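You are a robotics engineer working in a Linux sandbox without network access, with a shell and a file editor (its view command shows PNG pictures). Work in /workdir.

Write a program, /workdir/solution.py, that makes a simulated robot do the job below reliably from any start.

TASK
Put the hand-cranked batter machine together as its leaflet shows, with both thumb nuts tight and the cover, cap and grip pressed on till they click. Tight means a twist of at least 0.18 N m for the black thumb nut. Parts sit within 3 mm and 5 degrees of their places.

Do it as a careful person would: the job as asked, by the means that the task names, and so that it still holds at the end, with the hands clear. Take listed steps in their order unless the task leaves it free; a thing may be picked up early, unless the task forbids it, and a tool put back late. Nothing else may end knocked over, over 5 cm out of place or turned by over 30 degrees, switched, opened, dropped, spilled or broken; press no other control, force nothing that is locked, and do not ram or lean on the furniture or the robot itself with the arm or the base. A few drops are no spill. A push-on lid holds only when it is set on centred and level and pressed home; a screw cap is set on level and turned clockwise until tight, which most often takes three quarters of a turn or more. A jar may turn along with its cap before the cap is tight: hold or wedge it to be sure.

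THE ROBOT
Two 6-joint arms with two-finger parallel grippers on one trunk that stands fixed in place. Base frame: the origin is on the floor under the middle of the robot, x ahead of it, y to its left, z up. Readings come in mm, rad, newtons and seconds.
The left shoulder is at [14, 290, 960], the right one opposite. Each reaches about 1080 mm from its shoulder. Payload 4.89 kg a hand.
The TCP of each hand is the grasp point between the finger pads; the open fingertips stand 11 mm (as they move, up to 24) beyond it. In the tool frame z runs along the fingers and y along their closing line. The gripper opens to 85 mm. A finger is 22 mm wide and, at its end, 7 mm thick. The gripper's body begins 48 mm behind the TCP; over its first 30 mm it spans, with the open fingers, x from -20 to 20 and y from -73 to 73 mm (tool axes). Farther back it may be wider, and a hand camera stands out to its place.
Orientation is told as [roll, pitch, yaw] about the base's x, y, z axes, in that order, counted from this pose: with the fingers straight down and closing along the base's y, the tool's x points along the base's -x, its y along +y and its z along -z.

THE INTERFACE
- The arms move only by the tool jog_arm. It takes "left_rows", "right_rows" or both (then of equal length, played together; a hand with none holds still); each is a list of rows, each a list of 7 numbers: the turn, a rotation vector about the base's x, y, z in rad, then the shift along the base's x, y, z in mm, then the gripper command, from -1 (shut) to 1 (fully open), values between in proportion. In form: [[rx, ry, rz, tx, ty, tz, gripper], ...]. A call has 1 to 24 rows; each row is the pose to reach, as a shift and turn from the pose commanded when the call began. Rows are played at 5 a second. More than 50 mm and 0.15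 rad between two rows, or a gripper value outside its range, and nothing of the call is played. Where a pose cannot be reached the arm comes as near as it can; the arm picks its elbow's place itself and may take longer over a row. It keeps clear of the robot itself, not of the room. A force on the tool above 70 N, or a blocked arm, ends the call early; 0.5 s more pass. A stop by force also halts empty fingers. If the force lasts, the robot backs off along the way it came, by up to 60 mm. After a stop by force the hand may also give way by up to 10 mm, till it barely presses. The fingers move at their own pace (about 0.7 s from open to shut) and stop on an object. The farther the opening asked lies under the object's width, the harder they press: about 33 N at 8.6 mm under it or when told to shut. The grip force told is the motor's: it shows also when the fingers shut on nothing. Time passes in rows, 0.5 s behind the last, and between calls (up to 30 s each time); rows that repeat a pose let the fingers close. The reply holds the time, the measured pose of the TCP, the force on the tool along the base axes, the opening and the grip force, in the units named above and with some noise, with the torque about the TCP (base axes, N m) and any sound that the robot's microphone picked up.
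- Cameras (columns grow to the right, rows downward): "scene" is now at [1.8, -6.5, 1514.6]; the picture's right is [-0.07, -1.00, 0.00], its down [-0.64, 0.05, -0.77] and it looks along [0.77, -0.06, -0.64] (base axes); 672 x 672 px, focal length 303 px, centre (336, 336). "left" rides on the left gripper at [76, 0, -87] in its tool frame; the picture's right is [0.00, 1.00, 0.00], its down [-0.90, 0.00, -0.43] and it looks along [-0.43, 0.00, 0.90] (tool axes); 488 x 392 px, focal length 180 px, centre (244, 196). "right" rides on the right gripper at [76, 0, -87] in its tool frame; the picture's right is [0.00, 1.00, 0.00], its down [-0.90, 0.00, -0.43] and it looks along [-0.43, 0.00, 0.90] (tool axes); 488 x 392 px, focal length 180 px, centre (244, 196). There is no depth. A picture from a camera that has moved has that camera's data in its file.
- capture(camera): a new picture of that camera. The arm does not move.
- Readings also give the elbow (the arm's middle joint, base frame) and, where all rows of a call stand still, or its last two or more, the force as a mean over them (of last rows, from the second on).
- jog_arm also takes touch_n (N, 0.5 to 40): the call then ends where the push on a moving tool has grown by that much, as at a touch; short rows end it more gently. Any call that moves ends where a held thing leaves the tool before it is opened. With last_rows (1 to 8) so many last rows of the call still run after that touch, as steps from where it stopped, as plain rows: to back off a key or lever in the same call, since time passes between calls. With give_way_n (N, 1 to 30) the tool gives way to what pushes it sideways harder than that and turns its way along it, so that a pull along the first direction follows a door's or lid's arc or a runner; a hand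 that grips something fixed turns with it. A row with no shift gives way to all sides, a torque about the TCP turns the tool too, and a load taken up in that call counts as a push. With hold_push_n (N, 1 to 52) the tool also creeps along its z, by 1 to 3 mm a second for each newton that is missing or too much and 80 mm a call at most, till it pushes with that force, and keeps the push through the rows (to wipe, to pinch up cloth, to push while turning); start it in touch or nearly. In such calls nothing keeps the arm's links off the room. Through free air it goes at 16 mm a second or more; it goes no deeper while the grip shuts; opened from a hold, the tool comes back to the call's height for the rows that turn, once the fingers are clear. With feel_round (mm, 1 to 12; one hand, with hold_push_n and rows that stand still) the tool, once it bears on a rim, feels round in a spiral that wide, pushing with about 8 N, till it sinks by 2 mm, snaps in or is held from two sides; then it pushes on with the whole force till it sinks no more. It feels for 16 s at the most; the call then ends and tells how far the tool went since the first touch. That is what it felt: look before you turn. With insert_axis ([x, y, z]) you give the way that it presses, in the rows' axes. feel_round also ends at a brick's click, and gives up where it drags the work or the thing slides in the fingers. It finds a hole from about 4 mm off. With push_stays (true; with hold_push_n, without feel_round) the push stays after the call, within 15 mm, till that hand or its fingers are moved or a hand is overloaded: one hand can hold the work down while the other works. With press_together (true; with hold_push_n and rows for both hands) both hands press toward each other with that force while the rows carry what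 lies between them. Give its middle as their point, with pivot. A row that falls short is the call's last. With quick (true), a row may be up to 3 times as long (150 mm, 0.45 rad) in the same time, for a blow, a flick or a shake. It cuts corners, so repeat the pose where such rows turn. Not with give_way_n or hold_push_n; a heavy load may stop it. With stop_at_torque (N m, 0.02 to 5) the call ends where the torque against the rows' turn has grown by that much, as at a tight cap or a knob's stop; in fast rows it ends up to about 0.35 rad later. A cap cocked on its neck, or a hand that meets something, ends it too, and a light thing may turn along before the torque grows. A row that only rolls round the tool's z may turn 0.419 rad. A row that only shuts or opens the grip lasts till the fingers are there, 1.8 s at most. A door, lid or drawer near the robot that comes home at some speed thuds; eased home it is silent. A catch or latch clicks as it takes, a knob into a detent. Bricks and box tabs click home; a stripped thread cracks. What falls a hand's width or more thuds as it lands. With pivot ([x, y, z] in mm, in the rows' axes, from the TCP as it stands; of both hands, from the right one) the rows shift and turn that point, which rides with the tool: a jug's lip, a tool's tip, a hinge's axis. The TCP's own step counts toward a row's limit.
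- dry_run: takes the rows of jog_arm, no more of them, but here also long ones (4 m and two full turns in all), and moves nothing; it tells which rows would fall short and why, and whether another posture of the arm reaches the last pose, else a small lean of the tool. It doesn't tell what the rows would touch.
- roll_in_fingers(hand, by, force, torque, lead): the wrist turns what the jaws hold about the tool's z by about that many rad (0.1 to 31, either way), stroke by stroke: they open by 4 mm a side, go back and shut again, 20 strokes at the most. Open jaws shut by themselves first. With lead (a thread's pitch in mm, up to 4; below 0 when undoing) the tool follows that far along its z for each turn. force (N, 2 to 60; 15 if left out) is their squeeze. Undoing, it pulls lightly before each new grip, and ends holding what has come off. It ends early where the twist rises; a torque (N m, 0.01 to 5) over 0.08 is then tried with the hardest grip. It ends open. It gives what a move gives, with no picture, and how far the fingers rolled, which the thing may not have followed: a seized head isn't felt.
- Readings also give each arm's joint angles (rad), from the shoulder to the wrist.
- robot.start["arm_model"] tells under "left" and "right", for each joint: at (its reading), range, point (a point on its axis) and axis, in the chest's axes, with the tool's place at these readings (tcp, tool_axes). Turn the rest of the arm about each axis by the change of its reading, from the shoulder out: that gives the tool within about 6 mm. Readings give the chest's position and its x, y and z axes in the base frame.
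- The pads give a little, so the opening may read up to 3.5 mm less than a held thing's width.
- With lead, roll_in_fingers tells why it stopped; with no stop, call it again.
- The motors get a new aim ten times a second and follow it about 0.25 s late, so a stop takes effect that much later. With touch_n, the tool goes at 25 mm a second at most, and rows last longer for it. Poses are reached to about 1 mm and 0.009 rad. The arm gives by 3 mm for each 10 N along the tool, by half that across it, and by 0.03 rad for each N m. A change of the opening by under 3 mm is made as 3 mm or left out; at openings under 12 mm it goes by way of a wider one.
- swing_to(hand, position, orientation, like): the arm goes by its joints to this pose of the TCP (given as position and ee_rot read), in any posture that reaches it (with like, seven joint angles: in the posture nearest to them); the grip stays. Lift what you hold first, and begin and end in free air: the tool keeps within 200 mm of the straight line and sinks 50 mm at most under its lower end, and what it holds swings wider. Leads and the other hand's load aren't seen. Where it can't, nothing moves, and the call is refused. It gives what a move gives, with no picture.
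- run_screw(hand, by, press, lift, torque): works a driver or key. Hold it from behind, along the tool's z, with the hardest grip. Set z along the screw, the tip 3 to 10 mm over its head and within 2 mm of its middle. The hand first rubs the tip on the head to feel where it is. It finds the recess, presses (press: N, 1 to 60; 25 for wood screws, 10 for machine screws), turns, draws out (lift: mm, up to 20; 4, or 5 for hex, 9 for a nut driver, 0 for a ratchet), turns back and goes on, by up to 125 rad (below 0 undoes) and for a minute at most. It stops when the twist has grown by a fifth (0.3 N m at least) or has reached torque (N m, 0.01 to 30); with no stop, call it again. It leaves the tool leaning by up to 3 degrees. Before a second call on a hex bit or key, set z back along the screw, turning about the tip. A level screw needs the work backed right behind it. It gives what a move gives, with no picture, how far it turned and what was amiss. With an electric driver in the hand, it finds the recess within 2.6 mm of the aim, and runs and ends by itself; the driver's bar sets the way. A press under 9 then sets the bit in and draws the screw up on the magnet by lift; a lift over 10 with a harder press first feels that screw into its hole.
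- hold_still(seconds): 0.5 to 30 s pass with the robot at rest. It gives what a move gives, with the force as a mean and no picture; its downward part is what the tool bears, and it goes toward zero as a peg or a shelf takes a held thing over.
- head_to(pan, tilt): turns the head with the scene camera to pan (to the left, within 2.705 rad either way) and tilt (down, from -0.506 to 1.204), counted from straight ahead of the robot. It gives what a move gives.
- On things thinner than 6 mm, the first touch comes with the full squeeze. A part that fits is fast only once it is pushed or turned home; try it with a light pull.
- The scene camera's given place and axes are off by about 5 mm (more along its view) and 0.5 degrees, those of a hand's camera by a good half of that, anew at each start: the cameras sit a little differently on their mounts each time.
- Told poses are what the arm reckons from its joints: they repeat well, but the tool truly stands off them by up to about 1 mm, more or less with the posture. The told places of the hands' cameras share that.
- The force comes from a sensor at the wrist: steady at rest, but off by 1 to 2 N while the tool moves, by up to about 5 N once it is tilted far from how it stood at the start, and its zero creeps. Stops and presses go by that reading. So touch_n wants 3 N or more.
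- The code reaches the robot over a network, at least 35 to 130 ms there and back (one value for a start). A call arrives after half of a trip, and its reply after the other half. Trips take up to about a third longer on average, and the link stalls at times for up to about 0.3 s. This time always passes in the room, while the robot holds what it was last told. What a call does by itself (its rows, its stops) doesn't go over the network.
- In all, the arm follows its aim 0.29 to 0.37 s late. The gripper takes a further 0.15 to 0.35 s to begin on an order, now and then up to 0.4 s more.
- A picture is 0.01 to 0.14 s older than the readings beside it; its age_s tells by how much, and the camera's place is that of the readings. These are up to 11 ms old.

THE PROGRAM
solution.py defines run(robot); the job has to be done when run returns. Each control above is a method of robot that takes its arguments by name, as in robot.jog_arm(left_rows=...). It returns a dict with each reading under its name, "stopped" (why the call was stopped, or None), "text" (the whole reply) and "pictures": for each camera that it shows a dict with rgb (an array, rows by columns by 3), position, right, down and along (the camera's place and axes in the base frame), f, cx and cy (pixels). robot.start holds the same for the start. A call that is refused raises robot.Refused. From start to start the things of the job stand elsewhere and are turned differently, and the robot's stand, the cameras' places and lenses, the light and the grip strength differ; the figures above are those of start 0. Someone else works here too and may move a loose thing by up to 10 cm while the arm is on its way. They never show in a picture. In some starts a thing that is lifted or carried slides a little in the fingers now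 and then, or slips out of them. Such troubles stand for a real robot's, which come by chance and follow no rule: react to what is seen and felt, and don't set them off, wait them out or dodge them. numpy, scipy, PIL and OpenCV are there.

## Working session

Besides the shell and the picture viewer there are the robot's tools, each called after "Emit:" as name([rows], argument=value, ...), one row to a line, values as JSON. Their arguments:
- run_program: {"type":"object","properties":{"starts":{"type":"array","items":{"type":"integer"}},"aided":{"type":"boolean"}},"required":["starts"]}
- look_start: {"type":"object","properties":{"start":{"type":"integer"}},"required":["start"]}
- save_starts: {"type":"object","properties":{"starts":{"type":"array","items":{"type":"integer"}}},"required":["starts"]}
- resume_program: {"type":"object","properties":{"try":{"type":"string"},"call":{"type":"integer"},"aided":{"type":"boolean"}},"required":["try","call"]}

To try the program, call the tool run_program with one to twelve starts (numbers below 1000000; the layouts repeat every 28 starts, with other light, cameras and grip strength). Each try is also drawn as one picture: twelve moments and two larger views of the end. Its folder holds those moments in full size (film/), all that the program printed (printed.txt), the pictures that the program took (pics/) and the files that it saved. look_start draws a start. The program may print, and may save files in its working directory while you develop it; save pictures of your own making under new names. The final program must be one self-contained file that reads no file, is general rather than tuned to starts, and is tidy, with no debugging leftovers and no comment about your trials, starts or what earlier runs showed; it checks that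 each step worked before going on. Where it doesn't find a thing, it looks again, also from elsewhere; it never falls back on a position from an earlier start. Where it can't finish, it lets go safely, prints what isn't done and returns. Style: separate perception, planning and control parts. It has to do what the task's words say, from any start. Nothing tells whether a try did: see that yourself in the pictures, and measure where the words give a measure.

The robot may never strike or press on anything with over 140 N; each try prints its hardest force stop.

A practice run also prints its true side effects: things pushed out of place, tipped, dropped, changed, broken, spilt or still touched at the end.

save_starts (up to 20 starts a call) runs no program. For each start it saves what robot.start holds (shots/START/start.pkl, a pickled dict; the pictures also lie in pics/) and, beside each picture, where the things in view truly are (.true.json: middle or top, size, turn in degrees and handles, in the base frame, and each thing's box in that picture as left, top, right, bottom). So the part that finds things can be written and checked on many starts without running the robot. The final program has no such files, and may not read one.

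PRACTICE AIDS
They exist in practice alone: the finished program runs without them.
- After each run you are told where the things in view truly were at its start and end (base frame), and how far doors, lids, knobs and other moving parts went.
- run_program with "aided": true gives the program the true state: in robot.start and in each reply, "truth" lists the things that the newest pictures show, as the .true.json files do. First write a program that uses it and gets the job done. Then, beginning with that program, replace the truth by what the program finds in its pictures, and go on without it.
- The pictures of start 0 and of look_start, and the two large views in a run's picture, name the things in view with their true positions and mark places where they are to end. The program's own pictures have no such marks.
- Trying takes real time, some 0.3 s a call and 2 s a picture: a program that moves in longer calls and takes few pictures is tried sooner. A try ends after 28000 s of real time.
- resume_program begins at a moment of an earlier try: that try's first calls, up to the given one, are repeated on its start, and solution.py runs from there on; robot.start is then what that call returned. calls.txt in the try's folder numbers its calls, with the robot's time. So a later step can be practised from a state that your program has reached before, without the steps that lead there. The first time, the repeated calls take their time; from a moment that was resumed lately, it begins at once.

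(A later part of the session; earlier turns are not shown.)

```bash
cd /workdir && wc -l src/*.py && cat src/f_job.py
```

```text
  275 src/a_geometry.py
  308 src/b_vision.py
  338 src/c_finding.py
  282 src/d_planning.py
  136 src/e_control.py
  332 src/f_job.py
 1671 total
# ======================================================================================
# The job
# ======================================================================================

ATTEMPTS = 6
HOVER = 45.0
PITCH, FIRST_TURN, FREE_RUN, TIGHT = 1.25, 1.1, 34.0, 0.3
PRESSED = {"cover": 36.0, "cap": 0.0, "grip": 0.0}      # with the fingers this far apart


class Assembly:
    """Takes the leaflet's steps in turn, and checks each one."""

    def __init__(self, robot):
        self.arms = {side: Arm(robot, side) for side in SIDES}
        self.bench = Bench()
        self.done = {"stand": self.bench.machine[0]}
        self.unsure = False

    def travel(self, arm, end, opening=None):
        """Goes over the things to a pose, with the other arm out of the way."""
        for other in self.arms.values():
            if other is not arm:
                self.park(other)
        self.cross(arm, end, opening)

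    def park(self, arm):
        if distance(arm.aim, rest_pose(arm.side)) > 10:
            self.cross(arm, rest_pose(arm.side))

    def cross(self, arm, end, opening=None):
        route = Terrain(self.bench.others(arm.part)).route(arm.hand(opening), arm.aim, end)
        if route is None:
            raise Mishap("there is no way there")
        if opening not in (None, arm.opening):
            arm.move(route[0], settle=0)
            arm.open_to(opening)
        if not arm.move(*route, end, step=30.0 if arm.part else 40.0) or distance(arm.pose, end) > 10:
            raise Mishap("the hand didn't get there")

    def survey(self, needed):
        """Looks over the table, from other places too, until the needed parts are found; gives those that aren't."""
        for round_number in range(3):
            views = []
            for side, tool in survey_poses(round_number):
                self.travel(self.arms[side], tool, WIDE_OPEN)
                views.append(self.arms[side].look(calibrate=True))
            needed = [part for part in self.bench.survey(views) if part in needed]
            if not needed:
                break
        return needed

    def goal(self, step):
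        return self.done[step.base].pose @ step.offset

    def goals(self, step):
        return like_poses(step.kind, self.goal(step))

    def plan(self, planner, part, goals):
        return planner(self.bench.others(part), {side: arm.aim for side, arm in self.arms.items()}, part, goals)

    def hover_over(self, part, goals):
        """Brings a hand over the part until a close look bears the grasp out; gives the arm and the grasp."""
        for _ in range(4):
            grasp = self.plan(plan_grasp, part, goals)
            if grasp is None:
                raise Mishap("no hand can get at it")
            arm, part.pose, tool = self.arms[grasp.hand.side], grasp.frame, grasp.frame @ grasp.hold
            self.travel(arm, raised(tool, HOVER), grasp.hand.width)
            view = arm.look()
            if part.base and not self.bench.sight(view, part.base):
                raise Mishap(f"the {part.base.kind} isn't where it was")
            reach = 20.0 if part.shape() in FALLEN_FACES else 8.0
            if not self.bench.sight(view, part, reach, trial_turns(part.shape())):
                raise Mishap("it isn't where it was")
            if part.shape() in ("nut", "cap") and shows_bore(view, part):
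                part.pose, self.unsure = part.pose @ RESTING[f"upturned {part.kind}"], False
                raise Mishap("it stands on its head")
            if part.kind in GEAR_DISCS:
                part.pose = align_square(view, part)
            if distance(tool, part.pose @ grasp.hold) < 3.5 and angle_between(tool, part.pose @ grasp.hold) < 0.1:
                break
        return arm, grasp

    def take(self, part, goals):
        """Picks the part up; gives the arm that holds it."""
        part.handled = True
        arm, grasp = self.hover_over(part, goals)
        tool = part.pose @ grasp.hold
        arm.move(raised(tool, HOVER - 10), settle=0)
        if arm.touch(tool, force=8.0, step=5.0) and distance(arm.pose, tool) > 2:
            arm.rise(HOVER)
            raise Mishap("the fingers met something on their way down")
        if not arm.grab(part, grasp.hold, grasp.width):
            arm.open_to(grasp.hand.width)
            arm.rise(HOVER)
            raise Mishap("the fingers didn't close on it as they should")
        view = arm.look()
        expected = part.at(at_height(view.tool @ inverse(grasp.hold), part.pose[2, 3]))
        arm.hold = inverse(locate_gripped(view, expected, self.bench.others(part))) @ view.tool
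        arm.draw_up(BLADE + 15 if part.shape() == "beater" else 15)
        return arm

    def setting(self, arm, goals):
        """The goal in which the held part is to end."""
        terrain = Terrain(self.bench.others(arm.part))
        cost, frame = plan_setting(terrain, arm.hand(), arm.part.kind, arm.hold, goals)
        if cost == np.inf:
            raise Mishap("the hand can't set it in as it is held")
        return frame

    def hold_seen(self, arm, view):
        """How the held part sits in the fingers in this view, in which it is then masked."""
        held = arm.part.at(view.tool @ inverse(arm.hold))
        held.pose = locate_carried(view, held, self.bench.others(arm.part), arm.width)
        view.mask_part(held)
        return inverse(held.pose) @ view.tool

    def line_up(self, arm, step):
        """Looks at the held part and its seat together, and brings it over the seat; gives its goal."""
        base = self.done[step.base]
        goal = self.setting(arm, self.goals(step))
        turn = inverse(self.goal(step)) @ goal
        self.travel(arm, plan_look(Terrain(self.bench.others(arm.part)), arm.hand(), step.kind, arm.hold, goal))
        view = arm.look()
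        arm.hold = self.hold_seen(arm, view)
        if not self.bench.sight_machine(view, arm.part):
            raise Mishap("the machine isn't where it was")
        if base.kind == "beater":
            self.bench.sight(view, base, reach=3.0)
        if base.kind == "crank":
            self.bench.sight_crank(view, base)
        goal = self.goal(step) @ turn
        note("goal", fmt(goal), "tool", fmt(goal @ arm.hold @ FINGERS_DOWN))
        above = raised(goal, SEATS[step.kind].entry + 15) @ arm.hold
        arm.move(at_height(above, max(arm.aim[2, 3], above[2, 3])), step=20.0, settle=0)
        arm.move(above, step=20.0)
        return goal

    def lower(self, arm, resting):
        """Lowers the held part, feeling for its seat if it doesn't go in at once; tells whether it is in.

        A look shows whether it has been pushed up between the fingers instead.
        """
        def gap():
            note("gap", (arm.load_pose() - resting)[:3, 3].round(1))
            return (arm.load_pose() - resting)[2, 3]

        seat = SEATS[arm.part.kind]
        arm.touch(raised(resting, -4.5) @ arm.hold)
        if 0.6 < gap() < seat.slack + 0.7:
            arm.push(7.0)
        if gap() > seat.slack:
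            arm.push(8.0, feel_round=seat.feel)
        if not seat.rest:
            arm.hold = max(arm.hold, self.hold_seen(arm, arm.look()), key=lambda hold: (arm.pose @ inverse(hold))[2, 3])
        return -3.5 < gap() < seat.slack + 0.7

    def set_in(self, arm, step):
        """Brings the held part into its seat; gives the pose in which it is to end."""
        for _ in range(3):
            goal = self.line_up(arm, step)
            above = arm.aim
            if self.lower(arm, raised(goal, SEATS[step.kind].rest)) and (step.kind != "nut" or self.start_thread(arm)):
                return goal
            arm.draw_up(above[2, 3] - arm.pose[2, 3])
        raise Mishap("it doesn't go in")

    def start_thread(self, arm):
        """Turns the held nut under a light push; tells whether its thread has taken."""
        turn = [swung(arm.aim, arm.load_pose(), -angle) for angle in np.linspace(0, FIRST_TURN, 10)]
        arm.push(5.0, *itertools.takewhile(lambda tool: Posture(arm.side, tool).reachable, turn))
        return arm.tug()

    def screw_down(self, arm):
        """Runs the held nut down its stud in long strokes and tightens it."""
        x, y, z = arm.load_pose()[:3, 3]
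        turned_by, width = FIRST_TURN, arm.width
        arm.let_go()
        start = tool_pose(x, y, z + 3 + fingertip(width), yaw_of(arm.aim @ FINGERS_DOWN))
        arm.move(start)
        running = True
        while running and turned_by < FREE_RUN - 0.5:
            arm.roll(min(arm.roll_range) + 0.15)
            arm.open_to(width - 4.5)
            if abs(arm.width - width) > 2.5:
                arm.open_to(width + 14)
                raise Mishap("it has left its stud")
            angle = min(max(arm.roll_range) - 0.15, FREE_RUN - turned_by)
            running = arm.roll(angle, PITCH * angle / (2 * np.pi), stop_at_torque=0.1)
            turned_by += angle
            arm.open_to(width + 12)
        if not any(arm.twist(25.0, PITCH, TIGHT) for _ in range(2)):
            raise Mishap("it doesn't get tight")
        note("run down", round(distance(start, arm.pose), 1))
        if distance(start, arm.pose) < SEATS["nut"].rest - 3:
            arm.twist(-31.0, PITCH, 2 * TIGHT)
            arm.open_to(width + 14)
            raise Mishap("it binds before it is down")

    def press_home(self, arm, part):
        """Presses on the part with the fingertips, harder and harder, until it clicks; tells whether it did."""
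        opening = PRESSED[part.kind]
        x, y, z = carry(part.pose, (0, 0, CORNERS[part.kind][:, 2].max()))
        tool = tool_pose(x, y, z + fingertip(opening), yaw_of(arm.aim @ FINGERS_DOWN))
        arm.move(at_height(tool, max(arm.aim[2, 3], tool[2, 3] + 10)))
        arm.open_to(opening)
        arm.move(raised(tool, 10), step=15.0)
        arm.touch(raised(tool, -3), force=4.0)
        note("press from", round((arm.pose - tool)[2, 3], 1))
        for force in (15, 25, 35, 45, 52):
            if not arm.clicked:
                arm.push(force)
        arm.rise(30)
        arm.open_to(opening + 50)
        return arm.clicked

    def press_again(self, arm):
        """Presses on the clipped parts in turn, until whatever was heard to spring off has clicked again."""
        for part in self.bench.machine:
            if arm.pops and part.kind in PRESSED:
                arm.clicked = False
                self.travel(arm, tool_pose(*raised(part.pose, 100)[:3, 3], yaw_of(self.done["bridge"].pose)))
                arm.pops -= self.press_home(arm, part)

    def lead_crank(self, arm):
        """Leads the crank by the held grip to where the leaflet shows it."""
        bridge = self.done["bridge"].pose
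        x, y, _ = (inverse(bridge) @ arm.load_pose())[:3, 3]
        arm.move(*(swung(arm.aim, bridge, -angle) for angle in np.linspace(0, np.arctan2(y, x), 5)), step=3.0)

    def check_seated(self, arm, part):
        """The pose in which a look finds the part that was set in."""
        frame, quality = locate(arm.look(), part, self.bench.machine, reach=3.0)
        note("seated", part.kind, fmt(frame), "q %.2f off %.1f %.1f" % (quality, distance(frame, part.pose), angle_between(frame, part.pose) / DEG))
        if quality < FOUND:
            raise Mishap("it isn't in its place")
        return frame

    def make_ready(self, step, part):
        """Sets a part down anew for as long as it can't go straight to its seat."""
        for _ in range(4):
            detour = self.plan(plan_detour, part, self.goals(step))
            if not detour:
                return
            arm = self.take(part, detour)
            part.pose, part.base = self.setting(arm, detour), None
            self.set_down(arm)
        raise Mishap("no hand can bring it to its seat")

    def put_on(self, step, part):
        self.unsure = True
        self.make_ready(step, part)
        arm = self.take(part, self.goals(step))
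        arm.clicked = False
        goal = self.set_in(arm, step)
        if step.kind == "grip":
            self.lead_crank(arm)
        part.pose, part.base, self.unsure = pose(*(arm.load_pose() - goal)[:2, 3]) @ goal, None, False
        if step.kind == "nut":
            self.screw_down(arm)
        else:
            arm.let_go()
        arm.rise(35)
        if step.kind in PRESSED and not (arm.clicked or self.press_home(arm, part)):
            raise Mishap("it doesn't click")
        part.pose = goal @ pose(yaw=yaw_of(inverse(goal) @ self.check_seated(arm, part)))
        part.base = self.done[step.base]
        self.bench.machine.append(part)
        self.done[step.name] = part

    def set_down(self, arm):
        """Sets the held part down in the pose that is noted for it, feeling for its slot if it has one."""
        tool = arm.part.pose @ arm.hold
        self.travel(arm, raised(tool, SEATS[arm.part.kind].entry + 10))
        arm.touch(raised(tool, -5), step=3.0)
        if arm.part.base and distance(arm.pose, tool) > 5:
            arm.push(8.0, feel_round=4.0)
        arm.let_go()
        arm.rise(HOVER)

    def free_hands(self):
        """Puts a held part back where it was, or on a free place if the hand can't get there."""
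        for arm in self.arms.values():
            if part := arm.part:
                terrain = Terrain(self.bench.others(part))
                if not terrain.route(arm.hand(), arm.aim, raised(part.pose @ arm.hold, SEATS[part.kind].entry + 10)):
                    part.pose, part.base = self.setting(arm, terrain.free_poses(part.shape(), part.pose)), None
                self.set_down(arm)

    def do(self, step):
        """Takes a step, starting it afresh after a mishap; a part that is not on the table is sought at its seat."""
        part = min(self.bench.loose(step.kind), key=lambda part: distance(part.pose, self.goal(step)))
        for _ in range(ATTEMPTS):
            note("step", step.kind, step.name, self)
            try:
                self.free_hands()
                if self.unsure and part in self.survey([self.bench.landmark(), part]):
                    part.pose, part.base = raised(self.goal(step), SEATS[step.kind].rest), None
                return self.put_on(step, part)
            except Mishap as mishap:
                print(f"{step.name}: {mishap}")
        raise Mishap(f"the {step.name} failed {ATTEMPTS} times")

    def build(self):
        missing = self.survey(list(self.bench.parts))
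        if missing:
            raise Mishap("nowhere to be seen: " + ", ".join(part.kind for part in missing))
        for step in STEPS:
            self.do(step)
            for arm in self.arms.values():
                self.press_again(arm)

    def left_to_do(self):
        sprung = ["pressing home a part that sprang off" for arm in self.arms.values() if arm.pops]
        return [step.name for step in STEPS if step.name not in self.done] + sprung

    def withdraw(self):
        self.free_hands()
        for arm in self.arms.values():
            self.park(arm)


def run(robot):
    assembly = Assembly(robot)
    for stage in (assembly.build, assembly.withdraw):
        try:
            stage()
        except (Mishap, robot.Refused) as reason:
            print(f"Stopped: {reason}")
    left = assembly.left_to_do()
    print("Not done: " + ", ".join(left) if left else "The batter machine is together.")
```

```bash
cd /workdir && cat src/e_control.py && cat w/build.py && cat w/ed.py
```

```text
# ======================================================================================
# Control: one arm's moves
# ======================================================================================

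class Mishap(Exception):
    """Something went wrong that another try may put right."""


class Arm:
    """One arm with its gripper and camera, and the part that it holds."""

    ROWS, TURN_STEP, ROLL_STEP = 24, 0.14, 0.41
    GIVE = np.array([0.15, 0.15, 0.45])     # mm for each newton

    def __init__(self, robot, side):
        self.robot, self.side = robot, side
        self.mounts = []
        self.opening = WIDE_OPEN
        self.part, self.hold = None, None
        self.clicked, self.pops = False, 0
        self.read(robot.start)
        self.aim, self.readings = self.pose, 1

    def read(self, reply):
        self.pose = motion(reply[f"{self.side}_position"],
                           Rotation.from_euler("xyz", reply[f"{self.side}_ee_rot"]).as_rotvec()) @ FINGERS_DOWN
        self.width, self.force = reply[f"{self.side}_width"], np.array(reply[f"{self.side}_force"])
        self.roll_range = reply.get(f"{self.side} joints allow a turn about the tool's z of", (0.0, 0.0))
        self.clicked |= any(sound in str(reply.get("heard")) for sound in ("snap", "click"))
        self.pops += str(reply.get("heard")).count("pop")

    def hand(self, opening=None):
        if self.part:
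            return Hand(self.side, self.width, carry(inverse(self.hold), surface(self.part.kind)))
        return Hand(self.side, self.opening if opening is None else opening)

    def play(self, poses, **options):
        """Plays poses as rows; tells whether they all ran.

        Rows count from the commanded pose, which is kept track of as the aim: each reading lies a little
        off it, so it is averaged over them, and taken anew when a call ends elsewhere.
        """
        grip = float(np.clip(2 * self.opening / WIDE_OPEN - 1, -1, 1))
        for first in range(0, len(poses), self.ROWS):
            batch = poses[first:first + self.ROWS]
            rows = [np.r_[turn_between(self.aim, each), (each - self.aim)[:3, 3], grip].tolist() for each in batch]
            if not self.jog(rows, batch[-1], **options):
                return False
        return True

    def jog(self, rows, end, **options):
        reply = self.robot.jog_arm(**{f"{self.side}_rows": rows}, **options)
        self.read(reply)
        elsewhere = reply["stopped"] or "hold_push_n" in options or distance(end, self.pose) > 2.5
        self.readings = 1 if elsewhere else min(self.readings + 1, 8)
        self.aim = between(end, self.pose, 1 / self.readings)
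        if self.part and self.width < self.opening + 1.2:
            self.let_go()
            raise Mishap("it slipped out of the fingers")
        return not reply["stopped"]

    def move(self, *waypoints, step=40.0, settle=1, **options):
        """Goes through the waypoints at an even pace of this step a row."""
        points = [self.aim, *waypoints]
        times = np.cumsum([0] + [max(distance(a, b) / step, angle_between(a, b) / self.TURN_STEP, 1e-6)
                                 for a, b in zip(points, points[1:])])
        stations = np.interp(np.linspace(0, times[-1], int(np.ceil(times[-1])) + 1)[1:-1], times, range(len(points)))
        poses = [between(points[int(station)], points[int(station) + 1], station % 1) for station in stations]
        return self.play(poses + [points[-1]] * (1 + settle), **options)

    def rise(self, height):
        return self.move(raised(self.aim, height), step=15.0)

    def touch(self, end, force=5.0, step=2.0):
        """Goes towards a pose until it touches something; tells whether it did."""
        return not self.move(end, step=step, settle=0, touch_n=force)

    def open_to(self, opening):
        self.opening = min(opening, WIDE_OPEN)
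        self.play([self.aim])

    def grab(self, part, hold, width):
        """Shuts the fingers as far as a firm grip needs; tells whether they hold something of this width."""
        self.open_to(max(0.0, width - 10))
        if abs(self.width - width) < 2.5:
            self.part, self.hold = part, hold
        return self.part is not None

    def let_go(self):
        self.part = None
        self.open_to(self.width + 14)

    def push(self, force, *waypoints, **options):
        """Pushes down with a force, on the spot or through waypoints, and eases off."""
        self.move(self.aim, *waypoints, settle=3, hold_push_n=force, insert_axis=[0, 0, -1], **options)
        if np.linalg.norm(self.force) > 2.5:
            self.aim = motion(-self.GIVE * self.force) @ self.pose
            self.move(self.pose)

    def tug(self):
        """Pulls lightly upwards; tells whether that was resisted."""
        start = self.pose
        return self.touch(raised(start, 6), step=1.5) and distance(start, self.pose) < 2.5

    def draw_up(self, height):
        """Lifts the held part, or lets go of it if it is stuck."""
        if self.touch(raised(self.aim, height), force=12.0, step=5.0):
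            self.let_go()
            self.rise(35)
            raise Mishap("it is stuck")

    def load_pose(self):
        return self.pose @ inverse(self.hold)

    def roll(self, angle, sink=0.0, **options):
        """Rolls the upright hand clockwise, as seen from above, while it sinks."""
        shares = np.linspace(0, 1, int(abs(angle) / self.ROLL_STEP) + 2)[1:]
        rows = [[0.0, 0.0, -angle * share, 0.0, 0.0, -sink * share, 2 * self.opening / WIDE_OPEN - 1]
                for share in shares]
        return self.jog(np.array(rows).tolist(), raised(swung(self.aim, self.aim, -angle), -sink), **options)

    def twist(self, angle, lead, torque):
        """Turns what is between the fingers, stroke by stroke; tells whether the torque was reached."""
        reply = self.robot.roll_in_fingers(hand=self.side, by=angle, lead=lead, torque=torque)
        self.read(reply)
        self.aim, self.readings, self.opening = self.pose, 1, self.width
        return "torque asked for" in str(reply["stopped"])

    def look(self, calibrate=False):
        """A new view; with the fingers wide open it can also show how the camera sits on the hand."""
        picture = self.robot.capture(camera=self.side)["pictures"][self.side]
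        if calibrate:
            self.mounts.append(find_mount(picture))
        return View(picture, max(self.mounts, key=lambda found: found[1])[0], self.width)


"""build.py dev [extra.py] | final | resume RUN STEPNAME [extra.py]"""
import sys,glob,re,pickle,base64
src=''.join(open(f).read() for f in sorted(glob.glob('/workdir/src/[a-f]*.py')))
mode=sys.argv[1];extra=''.join(open(f).read() for f in sys.argv[2:] if f.endswith('.py'))
if mode=='final': src=''.join(l for l in src.splitlines(True) if not l.lstrip().startswith('note('))
else:
    src+=open('/workdir/w/logwrap.py').read()
    if mode=='resume':
        d=sorted(glob.glob(f'/workdir/runs/{sys.argv[2]}*'))[0];log,fits=pickle.load(open(d+'/log.pkl','rb'))
        key,S=[f for f in fits if isinstance(f[0],tuple) and f[0][1]==sys.argv[3]][0]
        n=max(int(l[1:].split()[0]) for l in open(d+'/calls_log.txt') if l[0]=='#' and 'capture' not in l and int(l[1:].split()[0])<=key[2])
        src+='_BASE=%d\n_RESUME=%r\n'%(n,base64.b64encode(pickle.dumps(S)));print('resume',d[9:],'call',n)
    src+=extra
open('/workdir/solution.py','w').write(src);compile(src,'s','exec')
def sub(f,*pairs):
    import glob
    f=glob.glob('/workdir/src/'+f+'_*')[0] if len(f)==1 else f
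    s=open(f).read()
    for a,b in zip(pairs[::2],pairs[1::2]):
        if isinstance(a,tuple):
            i=s.index(a[0]);j=s.index(a[1],i) if a[1] else len(s);s=s[:i]+b+s[j:]
        else:
            assert a in s,(f,a)
            s=s.replace(a,b)
    open(f,'w').write(s)
```

```bash
cd /workdir && cat src/a_geometry.py src/b_vision.py | head -c 29500
```

```text
"""Puts the hand-cranked batter machine together as its leaflet shows.

Lengths are in mm, angles in rad and forces in N. A pose is a 4 x 4 matrix in the base frame.
The parts of the file: geometry, perception, planning, control and the job itself.
"""
import functools
import itertools
from typing import NamedTuple

import cv2
import numpy as np
from scipy import ndimage
from scipy.spatial.transform import Rotation

# ======================================================================================
# Geometry: poses, and the shapes of the parts and of the hand
# ======================================================================================

DEG = np.pi / 180
UP = np.array([0.0, 0.0, 1.0])


def pose(x=0.0, y=0.0, z=0.0, yaw=0.0):
    c, s = np.cos(yaw), np.sin(yaw)
    return np.array([[c, -s, 0, x], [s, c, 0, y], [0, 0, 1, z], [0, 0, 0, 1.0]])


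def motion(shift=(0, 0, 0), turn=(0, 0, 0)):
    result = np.eye(4)
    result[:3, :3] = Rotation.from_rotvec(turn).as_matrix()
    result[:3, 3] = shift
    return result


def inverse(frame):
    return np.linalg.inv(frame)


def carry(frame, points):
    return np.asarray(points, float) @ frame[:3, :3].T + frame[:3, 3]


def raised(frame, height):
    return pose(z=height) @ frame


def at_height(frame, height):
    return raised(frame, height - frame[2, 3])


def swung(frame, centre, angle):
    """The frame turned about the vertical through the centre's origin."""
    return motion(centre[:3, 3], angle * UP) @ motion(-centre[:3, 3]) @ frame


def turn_between(start, end):
    return Rotation.from_matrix(end[:3, :3] @ start[:3, :3].T).as_rotvec()


def angle_between(start, end):
    return float(np.linalg.norm(turn_between(start, end)))


def between(start, end, share):
    frame = motion(turn=share * turn_between(start, end)) @ start
    frame[:3, 3] = start[:3, 3] + share * (end - start)[:3, 3]
    return frame


def distance(first, second):
    return float(np.linalg.norm(first[:3, 3] - second[:3, 3]))


def yaw_of(frame):
    return float(np.arctan2(frame[1, 0], frame[0, 0]))


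def tilt_of(frame):
    return float(np.arccos(np.clip(frame[2, 2], -1, 1)))


def wrap(angle, period=2 * np.pi):
    return (angle + period / 2) % period - period / 2


def unit(vectors):
    return vectors / (np.linalg.norm(vectors, axis=-1, keepdims=True) + 1e-12)


def arc(radius, x=0.0, y=0.0, first=0.0, last=352.5, count=48):
    angles = np.linspace(first, last, count) * DEG
    return np.c_[x + radius * np.cos(angles), y + radius * np.sin(angles)]


def mirrored(quarter):
    """A whole outline from its first quadrant."""
    half = np.r_[quarter, quarter[::-1] * [-1, 1]]
    return np.r_[half, -half]


def oblong(length, width, corner=0.0, x=0.0):
    return mirrored(arc(corner, length / 2 - corner, width / 2 - corner, 0, 90, 4)) + [x, 0]


def cog(teeth, flank):
    """A gear's outline, with a tooth on the x axis; the flank lists (radius, half thickness)."""
    tooth = [(r, -np.arcsin(h / r)) for r, h in flank] + [(r, np.arcsin(h / r)) for r, h in flank[::-1]]
    return np.array([[r * np.cos(a + 2 * np.pi * k / teeth), r * np.sin(a + 2 * np.pi * k / teeth)]
                     for k in range(teeth) for r, a in tooth])


def prism(colour, low, high, *outlines, step=0.5):
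    """Slices (height, colour, is a top face, outlines) of a solid with upright walls."""
    heights = np.linspace(low, high, int(np.ceil((high - low) / step)) + 1)
    return [(z, colour, z == heights[-1], outlines) for z in heights]


def turned(colour, profile, x=0.0, step=0.5, flat_top=True, section=arc):
    """Slices of a solid whose profile lists (height, radius)."""
    heights, radii = np.array(profile, float).T
    levels = np.linspace(heights[0], heights[-1], int(np.ceil((heights[-1] - heights[0]) / step)) + 1)
    return [(z, colour, flat_top and z == levels[-1], (section(np.interp(z, heights, radii)) + [x, 0],))
            for z in levels]


def laid_down(slices, frame):
    """The level slices of a slim solid that lies in this pose, with its y axis level."""
    sides = [np.array(sorted(outline[outline[:, 1] >= 0].tolist())).T for _, _, _, (outline,) in slices]
    result = []
    for level in np.arange(0.25, 30, 0.5):
        rim = []
        for (z, colour, _, _), side in zip(slices, sides):
            x = (level - frame[2, 3] - z * frame[2, 2]) / frame[2, 0]
            y = np.interp(x, *side, left=0, right=0)
            rim.append((y > 0 and colour, carry(frame, (x, y, z))[:2]))
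        for colour, stretch in itertools.groupby(rim, key=lambda point: point[0]):
            half = np.array([point for _, point in stretch])
            if colour:
                result.append((level, colour, False, (np.r_[half, half[::-1] * [1, -1]],)))
    return result


def square(half):
    return oblong(2 * half, 2 * half)


def both_sides(solid, x):
    return solid(x) + solid(-x)


TABLE = 740.0
WORK_AREA = np.array([[540.0, -580.0], [1120.0, 460.0]])
POST_X, SLOT_X, CRANK_LENGTH = 104.0, 40.5, 54.0
BASE_TOP, SHOULDER, STUD_TOP = 16.0, 124.0, 146.0
PLATE, COLLAR, HEAD_TOP, BLADE, HOLDER_TOP = 10.0, 3.0, 23.0, 92.0, 104.0
HUB_TOP, CRANK_TOP, CAP_FOOT, REST_TOP = 29.3, 9.0, 40.5, 12.0
LEAFLET_LEAN, CRANK_DROOP = 30 * DEG, 2 * DEG

KEYHOLE = mirrored(np.r_[arc(7.25, 0, 0, 0, 56.5, 8), [[4, 22]]])
BRIDGE_OUTLINE = mirrored(np.r_[arc(16, POST_X, 0, 0, 90, 7), [[64.8, 16]], arc(22, 43, 15, 30, 90, 3)])
COVER_OUTLINE = mirrored(np.r_[arc(21, SLOT_X, 0, 0, 90, 12), arc(34.3, 0, 0, 37.8, 90, 12)])
CRANK_OUTLINE = np.r_[arc(12, 0, 0, 38.7, 321.3, 36), arc(9, CRANK_LENGTH, 0, -123.6, 123.6, 28)]

# Each shape stands on z = 0, but for the beater, which hangs from the underside of its collar.
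SHAPES = {
    "stand": prism("green", 0, BASE_TOP, oblong(244, 132, 30))
    + prism("steel", BASE_TOP, 21, arc(51.3), arc(47.3))
    + both_sides(lambda x: turned("steel", [(BASE_TOP, 12), (19, 8)], x)
                 + turned("mirror", [(19.5, 8), (SHOULDER - 1, 8)], x, step=1.5, flat_top=False)
                 + turned("steel", [(SHOULDER - 0.5, 8), (SHOULDER, 8)], x)
                 + turned("steel", [(SHOULDER, 4), (STUD_TOP - 1.5, 4), (STUD_TOP, 3)], x), POST_X),
    "bowl": turned("cream", [(0, 45), (6, 45), (20, 65), (40, 75), (65, 80), (88, 81)], step=2, flat_top=False)
    + prism("red", 89.5, 91.5, arc(83, count=120, last=357), arc(79.5, count=120, last=357))[:-1],
    "bridge": prism("green", 0, PLATE, BRIDGE_OUTLINE, KEYHOLE + [SLOT_X, 0], KEYHOLE - [SLOT_X, 0],
                    arc(4.5, POST_X), arc(4.5, -POST_X))
    + turned("steel", [(PLATE, 4), (19.5, 4), (21, 3)]),
    "nut": turned("black", [(0, 13.1), (14, 13.1), (16, 10.6), (17, 5)], flat_top=False),
    "holder": prism("wood", 0, 8, oblong(144, 84), step=1)
    + both_sides(lambda x: prism("wood", 8, 94, oblong(8, 60, x=x), step=1), 61)
    + prism("wood", 94, HOLDER_TOP, oblong(128, 64, 6), KEYHOLE + [SLOT_X, 0], KEYHOLE - [SLOT_X, 0]),
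    "beater": turned("white", [(-BLADE, 11), (-79, 20), (-42, 20), (-30.5, 4)], step=1, flat_top=False,
                     section=lambda half: oblong(4.6, 2 * half))
    + turned("steel", [(-30, 3.5), (-10.5, 3.5), (-10, 7), (-0.5, 7)], step=1, flat_top=False)
    + turned("steel", [(0.1, 11), (COLLAR, 11)])
    + turned("steel", [(COLLAR, 5), (HEAD_TOP - 2, 5)], flat_top=False, section=square)
    + turned("bevel", [(HEAD_TOP - 1.9, 5), (HEAD_TOP, 3.8)], section=square),
    "small gear": prism("gold", 0, 12, cog(9, [(9.6, 1.8), (13, 1.7), (16, 0.5)]), square(5.3)),
    "large gear": prism("red", 0, 12, cog(18, [(23.2, 1.9), (26.5, 1.7), (29.5, 0.6)]))
    + turned("red", [(12, 9), (HUB_TOP, 9)])
    + turned("steel", [(HUB_TOP, 5), (37, 5), (38.5, 4)], section=square)
    + turned("steel", [(38.5, 3.5), (47.5, 3.5), (49, 2.5)]),
    "cover": prism("clear", 0, 27.5, COVER_OUTLINE, arc(10)),
    "crank": prism("steel", 0, CRANK_TOP, CRANK_OUTLINE, square(5.3))
    + turned("steel", [(CRANK_TOP, 4), (28.5, 4), (30, 3)], CRANK_LENGTH),
    "cap": turned("red", [(0, 9.1), (10, 9.1), (13, 6.8), (14, 3)], flat_top=False),
    "grip": turned("brown", [(0, 9), (4, 9), (8, 8.5), (18, 12), (25, 13), (31, 11.5), (35, 7), (36, 3)],
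                   flat_top=False),
    "rest": prism("wood", 0, REST_TOP, oblong(100, 12), oblong(12, 84, x=56), oblong(12, 84, x=-56), step=1),
    "leaflet": [(z, "table", False, (oblong(420, 8) + [0, 4 + z * np.tan(LEAFLET_LEAN)],)) for z in range(0, 266, 5)],
}

# The poses in which parts come to rest: upright, fallen over with the top towards x, or on their heads.
RESTING = {kind: pose() for kind in SHAPES} | {
    "fallen beater": motion((60, 0, 11), (0, 84.6 * DEG, 0)), "fallen grip": motion((-18, 0, 9), (0, 80.3 * DEG, 0)),
    "fallen nut": motion((-8, 0, 13.7), (0, np.pi / 2, 0)), "upturned nut": motion((0, 0, 17), (0, np.pi, 0)),
    "fallen cap": motion((-6.5, 0, 9.6), (0, np.pi / 2, 0)), "upturned cap": motion((0, 0, 14), (0, np.pi, 0))}
SHAPES |= {f"fallen {kind}": laid_down(SHAPES[kind], RESTING[f"fallen {kind}"])
           for kind in ("beater", "grip", "nut", "cap")}
SHAPES |= {f"upturned {kind}": [(SHAPES[kind][-1][0] - z, *rest) for z, *rest in SHAPES[kind][::-1]]
           for kind in ("nut", "cap")}
CORNERS = {kind: np.concatenate([np.c_[line, np.full(len(line), z)] for z, _, _, lines in slices for line in lines])
           for kind, slices in SHAPES.items()}
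ROUND = ("bowl", "nut", "cap", "grip", "upturned nut", "upturned cap")


def like_poses(kind, frame):
    """The poses that are as good as this one: for a round part, any turn about its axis."""
    return [frame @ pose(yaw=turn * DEG) for turn in range(0, 360, 15 if kind in ROUND else 360)]


class Part:
    """A thing with its pose, and the thing that it rides on, if that is not the table."""

    def __init__(self, kind, frame, base=None):
        self.kind, self.pose, self.base = kind, frame, base
        self.handled = False

    def at(self, frame):
        return Part(self.kind, frame)

    def shape(self):
        """The name of its shape as it stands or lies."""
        return ("", "fallen ", "upturned ")[round(tilt_of(self.pose) / (np.pi / 2))] + self.kind

    def corners(self):
        return carry(self.pose, CORNERS[self.kind])


FINGERS_DOWN = np.diag([-1.0, 1.0, -1.0, 1.0])


def tool_pose(x, y, z, yaw=0.0, lean=0.0):
    """Fingers down; a lean about the closing line swings them away from the camera's side."""
    return pose(x, y, z, yaw) @ motion(turn=(0, -lean, 0)) @ FINGERS_DOWN


def finger_shift(width):
    """How far a finger stands (along the tool's y and z) from where it is when wide open."""
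    across = width / 2 - 42.5
    return np.array([across, np.sqrt(57.1 ** 2 - (37.6 + across) ** 2) - 43.0])


def fingertip(width):
    return 11.3 + finger_shift(width)[1]


def hand_links(width):
    """The gripper as convex plates: (half extent along the tool's x, corners in its y and z)."""
    shift = finger_shift(width)
    swing = np.arctan2(43.0 + shift[1], 37.6 + shift[0]) - np.arctan2(43.0, 37.6)
    knee = [30.6, -83.2] + pose(yaw=swing)[:2, :2] @ [31.5, -3.8]

    def link(radius, *joints):
        return np.concatenate([arc(radius, *joint, 0, 315, 8) for joint in joints])

    inner, outer = shift + [50.3, -33.7], shift + [68.2, -39.7]
    finger = [(11.0, shift + [[42.5, -26.5], [50, -26.5], [50, 11.3], [42.5, 11.3]]),
              (7.5, shift + [[50, -34], [56, -34], [56, -2], [50, 2]]),
              (7.5, link(6.5, inner, outer)),
              (19.5, link(6.5, inner, (12.7, -76.7))),
              (13.5, link(6.5, outer, knee))]
    palm = (20.0, np.array([[-16, -48], [16, -48], [38, -62], [38, -80], [-38, -80], [-38, -62.0]]))
    return [palm] + [(half, corners * [side, 1]) for half, corners in finger for side in (1, -1)]


# ======================================================================================
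# Perception: pictures, the hand cameras' mounts, and shapes fitted to the edges seen
# ======================================================================================

# How each surface differs from the table in brightness (where that is sure), redness and yellowness.
TINTS = {"table": (0, 0, 0), "steel": (0, 0, 0), "bevel": (0, 0, 0), "mirror": (0, 0, 0), "black": (-1, 0, 0),
         "white": (0.8, 0, 0), "green": (0, -0.29, 0), "red": (0, 0.6, 0.3), "gold": (0, 0.15, 0.42),
         "wood": (0, 0.3, 0.38), "brown": (0, 0.29, 0.29), "cream": (0, 0.05, 0.17), "clear": (0, -0.06, -0.09)}

# Each colour's brightness, with redness and yellowness as shares of it; and how far these may stray.
HUES = {"green": ((0.58, -0.45, -0.1), (0.5, 0.25, 0.3)), "red": ((0.45, 1.1, 0.6), (0.5, 0.55, 0.4)),
        "gold": ((0.6, 0.26, 0.7), (0.6, 0.2, 0.27)), "wood": ((0.6, 0.3, 0.44), (0.5, 0.15, 0.2)),
        "brown": ((0.45, 0.47, 0.46), (0.45, 0.2, 0.2)), "black": ((0.2, 0, 0), (0.28, 0.25, 0.25)),
        "clear": ((0.88, -0.07, -0.1), (0.6, 0.08, 0.08)), "cream": ((0.7, 0.07, 0.2), (0.6, 0.14, 0.14)),
        "steel": ((0.85, 0, -0.02), (0.9, 0.12, 0.12)), "white": ((1.4, 0, 0), (0.45, 0.12, 0.12))}

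NOMINAL_MOUNT = motion((76.2, 0, -86.2), (0, -25.49 * DEG, 0)) @ pose(yaw=90 * DEG)

# Straight edges in the outline of one half of the open gripper: both ends, in the tool frame.
GRIPPER_EDGES = np.array([
    [11.94, -72.01, -54.07, 11.94, -73.69, -40.79], [7.28, -65.75, -32.58, 7.28, -60.81, -30.78],
    [7.14, -55.73, -21.45, 7.14, -55.65, -3.65], [10.73, -49.18, 1.59, 10.73, -49.15, 7.57],
    [11.02, -48.00, 8.02, 11.02, -42.56, 7.72], [7.36, -42.50, 11.30, -4.66, -42.50, 11.31],
    [-10.64, -42.50, 7.39, -10.67, -42.50, -23.98], [16.75, -30.78, -46.82, 16.75, -21.06, -58.17],
    [10.74, -14.79, -48.14, 10.73, -8.21, -48.14], [11.57, -7.14, -48.77, 8.46, -0.84, -48.77],
    [22.69, -36.43, -57.86, 22.69, -27.84, -67.28], [-12.14, -58.65, -56.70, -12.14, -60.56, -40.72],
]).reshape(-1, 2, 3)


def sample(image, pixels):
    """The image's values at an array of (column, row) places, of shape (a, b, 2)."""
    return cv2.remap(image, pixels.astype(np.float32), None, cv2.INTER_LINEAR, borderMode=cv2.BORDER_REPLICATE)


class View:
    """A picture with its camera's pose, as channels of brightness, redness and yellowness."""

    def __init__(self, picture, mount=None, width=None):
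        self.f = picture["f"]
        self.centre = np.array([picture["cx"], picture["cy"]]) - 0.5
        self.camera = np.eye(4)
        self.camera[:3] = np.c_[picture["right"], picture["down"], picture["along"], picture["position"]]
        rgb = np.asarray(picture["rgb"], np.float32)
        self.free = np.ones(rgb.shape[:2], np.uint8)
        if mount is not None:
            self.tool = self.camera @ inverse(NOMINAL_MOUNT)
            self.camera = self.tool @ mount
            self.mask_gripper(width)
        self.free = cv2.erode(self.free, np.ones((5, 5), np.uint8), borderValue=0)
        self.rgb = rgb / self.white(rgb)
        mix = np.float32([[1 / 3, 1, 0.5], [1 / 3, -1, 0.5], [1 / 3, 0, -1]])
        self.channels = self.rgb @ mix
        self.slopes = [ndimage.gaussian_filter(self.channels, (0.8, 0.8, 0), order=order)
                       for order in ((0, 1, 0), (1, 0, 0))]

    def mask_gripper(self, width):
        for half, corners in hand_links(width):
            points = [(x, *corner) for corner in corners for x in (half, -half)]
            pixels = np.round(self.project(carry(self.tool, points))).astype(np.int32)
            cv2.fillConvexPoly(self.free, cv2.convexHull(pixels), 0)

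    def mask_part(self, part):
        for z, _, _, outlines in SHAPES[part.kind]:
            for line in outlines:
                pixels = self.project(carry(part.pose, np.c_[line, np.full(len(line), z)]))
                cv2.drawContours(self.free, [np.round(pixels).astype(np.int32)], 0, 0, cv2.FILLED)

    def white(self, rgb):
        """The colour of the grey table top: the usual one among the brighter pixels that fall on it."""
        rows, cols = np.multiply(np.nonzero(self.free[::4, ::4]), 4)
        places = self.on_plane(np.c_[cols, rows], TABLE)[:, :2]
        on_table = np.all((places > WORK_AREA[0] + 50) & (places < WORK_AREA[1] - 50), axis=1)
        pixels = cv2.blur(rgb, (5, 5))[rows, cols][on_table | (on_table.sum() < 200)] + 1
        return np.median(pixels[pixels.min(1) >= np.percentile(pixels.min(1), 50)], axis=0)

    def likeness(self, colour, pixels):
        """How much the picture has this colour at these places, from 0 to 1."""
        hue = sample(self.channels, pixels)
        hue[..., 1:] /= np.maximum(hue[..., :1], 0.15)
        usual, stray = HUES[colour]
        return np.clip(1.5 - (((hue - usual) / stray) ** 2).sum(-1), 0, 1)

    def project(self, points):
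        local = (points - self.camera[:3, 3]) @ self.camera[:3, :3]
        return local[..., :2] / np.maximum(local[..., 2:], 5.0) * self.f + self.centre

    def rays(self, pixels):
        flat = (np.asarray(pixels, float) - self.centre) / self.f
        return np.concatenate([flat, np.ones_like(flat[..., :1])], -1) @ self.camera[:3, :3].T

    def on_plane(self, pixels, height, frame=np.eye(4)):
        """Where these pixels' rays reach a height of the frame, in that frame."""
        eye = carry(inverse(frame), self.camera[:3, 3])
        rays = self.rays(pixels) @ frame[:3, :3]
        return eye + rays * ((height - eye[2]) / np.minimum(rays[..., 2], -1e-3))[..., None]

    def shows(self, pixels):
        limit = np.array(self.free.shape[::-1]) - 1
        index = np.clip(np.round(pixels), 0, limit).astype(int)
        return self.free[index[..., 1], index[..., 0]] > 0


def peaks(profiles, offsets, pull=0.0):
    """The place and height of the best peak in each row; pull favours those near the middle."""
    inner = profiles[:, 1:-1]
    is_peak = (inner >= profiles[:, :-2]) & (inner > profiles[:, 2:]) & (inner > 0)
    best = np.argmax(is_peak * inner / (1 + pull * offsets[1:-1] ** 2), axis=1)
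    rows = np.arange(len(best))
    before, top, after = (profiles[rows, best + k] for k in range(3))
    fraction = np.clip(0.5 * (before - after) / np.minimum(before - 2 * top + after, -1e-9), -1, 1)
    return offsets[best + 1] + fraction * (offsets[1] - offsets[0]), top * is_peak[rows, best]


def robust_solve(misses, weights, spread, softness, start):
    """The parameters, each held near zero by its spread, that make the misses (pixels) least."""
    scaled = start / spread
    for _ in range(6):
        now = misses(scaled * spread)
        slopes = np.array([misses((scaled + 1e-3 * e) * spread) - now for e in np.eye(len(spread))]) / 1e-3
        trust = weights / (1 + (now / softness) ** 2)
        scaled = scaled - np.linalg.solve((slopes * trust) @ slopes.T + np.eye(len(spread)),
                                          slopes @ (trust * now) + scaled)
    return scaled * spread


def find_mount(picture):
    """The camera's true pose in the tool frame, from the open gripper's outline; and its support."""
    view = View(picture)
    view.camera = NOMINAL_MOUNT
    bright = np.asarray(picture["rgb"], np.float32).max(2)
    edges = np.r_[GRIPPER_EDGES, GRIPPER_EDGES[:, ::-1] * [1, -1, 1]]
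    along = np.repeat(edges[:, 1] - edges[:, 0], 10, axis=0)
    points = np.repeat(edges[:, 0], 10, axis=0) + along * np.tile(np.linspace(0.05, 0.95, 10), len(edges))[:, None]
    tangents = unit(view.project(points + 0.01 * along) - view.project(points))
    normals = tangents[:, ::-1] * [1, -1]

    shifts = np.array(list(itertools.product(np.arange(-12, 12.1, 1.5), repeat=3)))
    pixels = view.project(points - shifts[:, None])
    contrast = sample(bright, pixels + 3 * normals) - sample(bright, pixels - 3 * normals)
    error = np.r_[shifts[np.argmax(np.clip(contrast, 0, 60).sum(1))], np.zeros(4)]

    def outline(values):
        view.camera = motion(NOMINAL_MOUNT[:3, 3] + values[:3], values[3:6])
        view.camera[:3, :3] = view.camera[:3, :3] @ NOMINAL_MOUNT[:3, :3]
        return view.project(points) + values[6] * normals

    def misses(values):
        return ((outline(values) - seen) * normals).sum(1)

    for reach in (5, 3, 3):
        offsets = np.arange(-reach, reach + 0.1, 0.25)
        lines = outline(error)[:, None] + normals[:, None] * offsets[:, None]
        profiles = sum(sample(bright, lines + k * tangents[:, None]) for k in (-0.7, 0, 0.7)) / 3
        found, strength = peaks(ndimage.gaussian_filter1d(profiles, 2.8, axis=1, order=1), offsets)
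        seen = outline(error) + normals * found[:, None]
        error = robust_solve(misses, 10 * np.clip(strength / 5, 0, 1), np.array([5, 5, 5, 0.005, 0.005, 0.005, 0.3]),
                             reach / 12, error)
    support = np.mean((np.abs(misses(error)) < 0.4) & (strength > 1))
    return view.camera, support


class Edges:
    """The edges that a part would show in a view, with the other parts before and behind it."""

    FINE = 3

    def __init__(self, view, part, others=(), most=700):
        self.view = view
        self.points, self.normals = np.zeros((0, 3)), np.zeros((0, 2))
        self.contrast, self.colours = np.zeros((0, 3)), np.zeros(0, str)
        own = view.project(part.corners())
        corner = np.maximum(np.floor(own.min(0)) - 4, 0)
        far_corner = np.minimum(np.ceil(own.max(0)) + 4, view.free.shape[::-1])
        size = (far_corner - corner).astype(int) * self.FINE
        if size.min() > 8 * self.FINE:
            spans = [(other, view.project(other.corners()[::5])) for other in others]
            slices = self.stack(part, [other for other, span in spans
                                       if np.all(span.max(0) > corner) and np.all(span.min(0) < far_corner)])
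            order = np.zeros(size[::-1], np.uint16)
            for number, piece in enumerate(slices, 1):
                cv2.fillPoly(order, [np.round((line - corner) * self.FINE * 16).astype(np.int32) for line in piece[5]],
                             number, shift=4)
            self.trace(order, corner, slices, part, most)

    def stack(self, part, others):
        """All slices from the bottom up, in which order they hide each other from above."""
        slices = []
        for owner, each in enumerate([part, *others]):
            for z, colour, is_top, outlines in SHAPES[each.kind]:
                if colour != "clear" or owner == 0:
                    origin = each.pose[:3, 3] + z * each.pose[:3, 2]
                    lines = [self.view.project(origin + line @ each.pose[:3, :2].T) for line in outlines]
                    slices.append((origin[2], owner, z, colour, is_top, lines))
        return sorted(slices, key=lambda piece: piece[0])

    def trace(self, order, corner, slices, part, most):
        names = list(TINTS)
        owner = np.array([-1] + [s[1] for s in slices])
        height = np.array([0.0] + [s[2] for s in slices])
        colour = np.array([0] + [names.index(s[3]) for s in slices])
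        face = (2 * colour + [False, *(s[4] for s in slices)] + 32 * (owner == 0)).astype(np.uint8)
        faces, rim = face[order], 3 * self.FINE
        inside = np.zeros(order.shape, bool)
        inside[rim:-rim, rim:-rim] = True
        over = np.zeros(order.shape, bool)
        for axis, way in itertools.product((0, 1), (1, -1)):
            over |= (np.roll(faces, way, axis) != faces) & (np.roll(order, way, axis) < order)
        rows, cols = np.nonzero(over & inside & (faces >= 32))
        visible = np.nonzero(self.view.shows(np.c_[cols, rows] / self.FINE + corner))[0]
        chosen = np.random.default_rng(0).permutation(visible)[:min(most, len(visible) // 2)]
        rows, cols = rows[chosen], cols[chosen]

        disc = np.array([p for p in itertools.product(range(-3, 4), repeat=2) if np.hypot(*p) < 3.3])
        alike = faces[rows[:, None] + disc[:, 1], cols[:, None] + disc[:, 0]] == faces[rows, cols][:, None]
        normals = unit(-(alike @ disc.astype(float)))

        def beside(pixels):
            step = np.round(normals * pixels * self.FINE).astype(int)
            return order[rows + step[:, 1], cols + step[:, 0]]

        front, back, farther, within = order[rows, cols], beside(0.7), beside(2), beside(-2)
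        tints = np.array(list(TINTS.values()))
        contrast = tints[colour[back]] - tints[colour[front]]
        tinted = np.linalg.norm(contrast, axis=1) > 0.15
        alone = (face[farther] == face[back]) & (face[within] == face[front])
        outer = (owner[back] != 0) & (owner[farther] != 0)
        mirror = names.index("mirror")
        keep = ((alone | outer | tinted & (colour[farther] == colour[back])) & (face[back] != face[front])
                & (colour[front] != mirror) & (colour[back] != mirror))
        pixels = np.c_[cols, rows][keep] / self.FINE + corner
        self.points = self.view.on_plane(pixels, height[front[keep]], part.pose)
        self.normals = normals[keep]
        self.contrast = (unit(contrast) * tinted[:, None])[keep]
        self.colours = np.array(names)[colour[front[keep]]]

    def strength(self, pixels):
        """How much the picture has the expected edge at these places: a row for each edge point."""
        slope = sum(sample(self.view.slopes[k], pixels) * self.normals[:, k, None, None] for k in (0, 1))
        expected = (slope * self.contrast[:, None]).sum(2)
        any_kind = np.linalg.norm(slope * [0.7, 1, 1], axis=2)
        return np.where(self.contrast.any(1)[:, None], expected, any_kind) * self.view.shows(pixels)

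    def pixels(self, frame):
        return self.view.project(carry(frame, self.points))

    def match(self, frame, reach):
        """Finds the picture's edge next to each edge point."""
        offsets = np.arange(-reach - 0.5, reach + 0.6, 0.5)
        start = self.pixels(frame)
        found, strength = peaks(self.strength(start[:, None] + self.normals[:, None] * offsets[:, None]),
                                offsets, pull=2 / reach ** 2)
        self.seen = start + self.normals * found[:, None]
        self.weights = np.clip((strength - 0.008) / 0.04, 0, 1)

    def misses(self, frame):
        return ((self.pixels(frame) - self.seen) * self.normals).sum(1)

    def colouring(self, frame):
        """How well the picture has the part's colours inside its edges; bare metal and glass take any."""
        inside = self.pixels(frame)[:, None] - self.normals[:, None] * np.array([1.0, 2.0, 3.5])[:, None]
        shares = [self.view.likeness(colour, inside[self.colours == colour]).max(1)
                  for colour in set(self.colours) - {"steel", "bevel", "white", "clear"}]
        return float(np.concatenate(shares).mean()) if shares else 1.0


def search(view, part, others, reach, yaws=(0.0,), axes=(0, 1)):
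    """The best pose within reach along two of the part's axes, and among these turns; and its score."""
    step = distance(view.camera, part.pose) / view.f
    steps = np.arange(-np.ceil(reach / step), np.ceil(reach / step) + 1) * step
    shifts = np.array(list(itertools.product(steps, repeat=2))) @ part.pose[:3, list(axes)].T
    best = (part.pose, 0.0)
    for yaw in yaws:
        frame = part.pose @ pose(yaw=yaw)
        edges = Edges(view, part.at(frame), others, most=300)
        if len(edges.points) >= 15:
            strength = edges.strength(view.project(carry(frame, edges.points)[:, None] + shifts))
            scores = np.tanh(strength / 0.06).mean(0)
            if scores.max() > best[1]:
                best = (motion(shifts[np.argmax(scores)]) @ frame, float(scores.max()))
    return best


def refine(views, part, others, spread, pivot=np.eye(4), reaches=(3, 2, 1.5)):
    """Fits the pose to the edges; the spread tells how free it is along and about the pivot's axes.

    Gives the pose and the share of the edges that the pictures bear out.
    """
    spread = np.r_[np.maximum(spread, 1e-6), 0.15]
    error = np.zeros(7)

    def frame(values):
        return part.pose @ pivot @ motion(values[:3], values[3:6]) @ inverse(pivot)

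    def misses(values):
        return np.concatenate([edges.misses(frame(values)) for edges in sets]) + values[6]

    for reach in reaches:
        sets = [Edges(view, part.at(frame(error)), others) for view in views]
        sets = [edges for edges in sets if len(edges.points) >= 15]
        if not sets:
            return part.pose, 0.0
        for edges in sets:
            edges.match(frame(error), reach)
        weights = np.concatenate([edges.weights for edges in sets])
        error = robust_solve(misses, weights, spread, reach / 3, error)
    return frame(error), float(np.mean((np.abs(misses(error)) < 0.8) & (weights > 0.15)))
```

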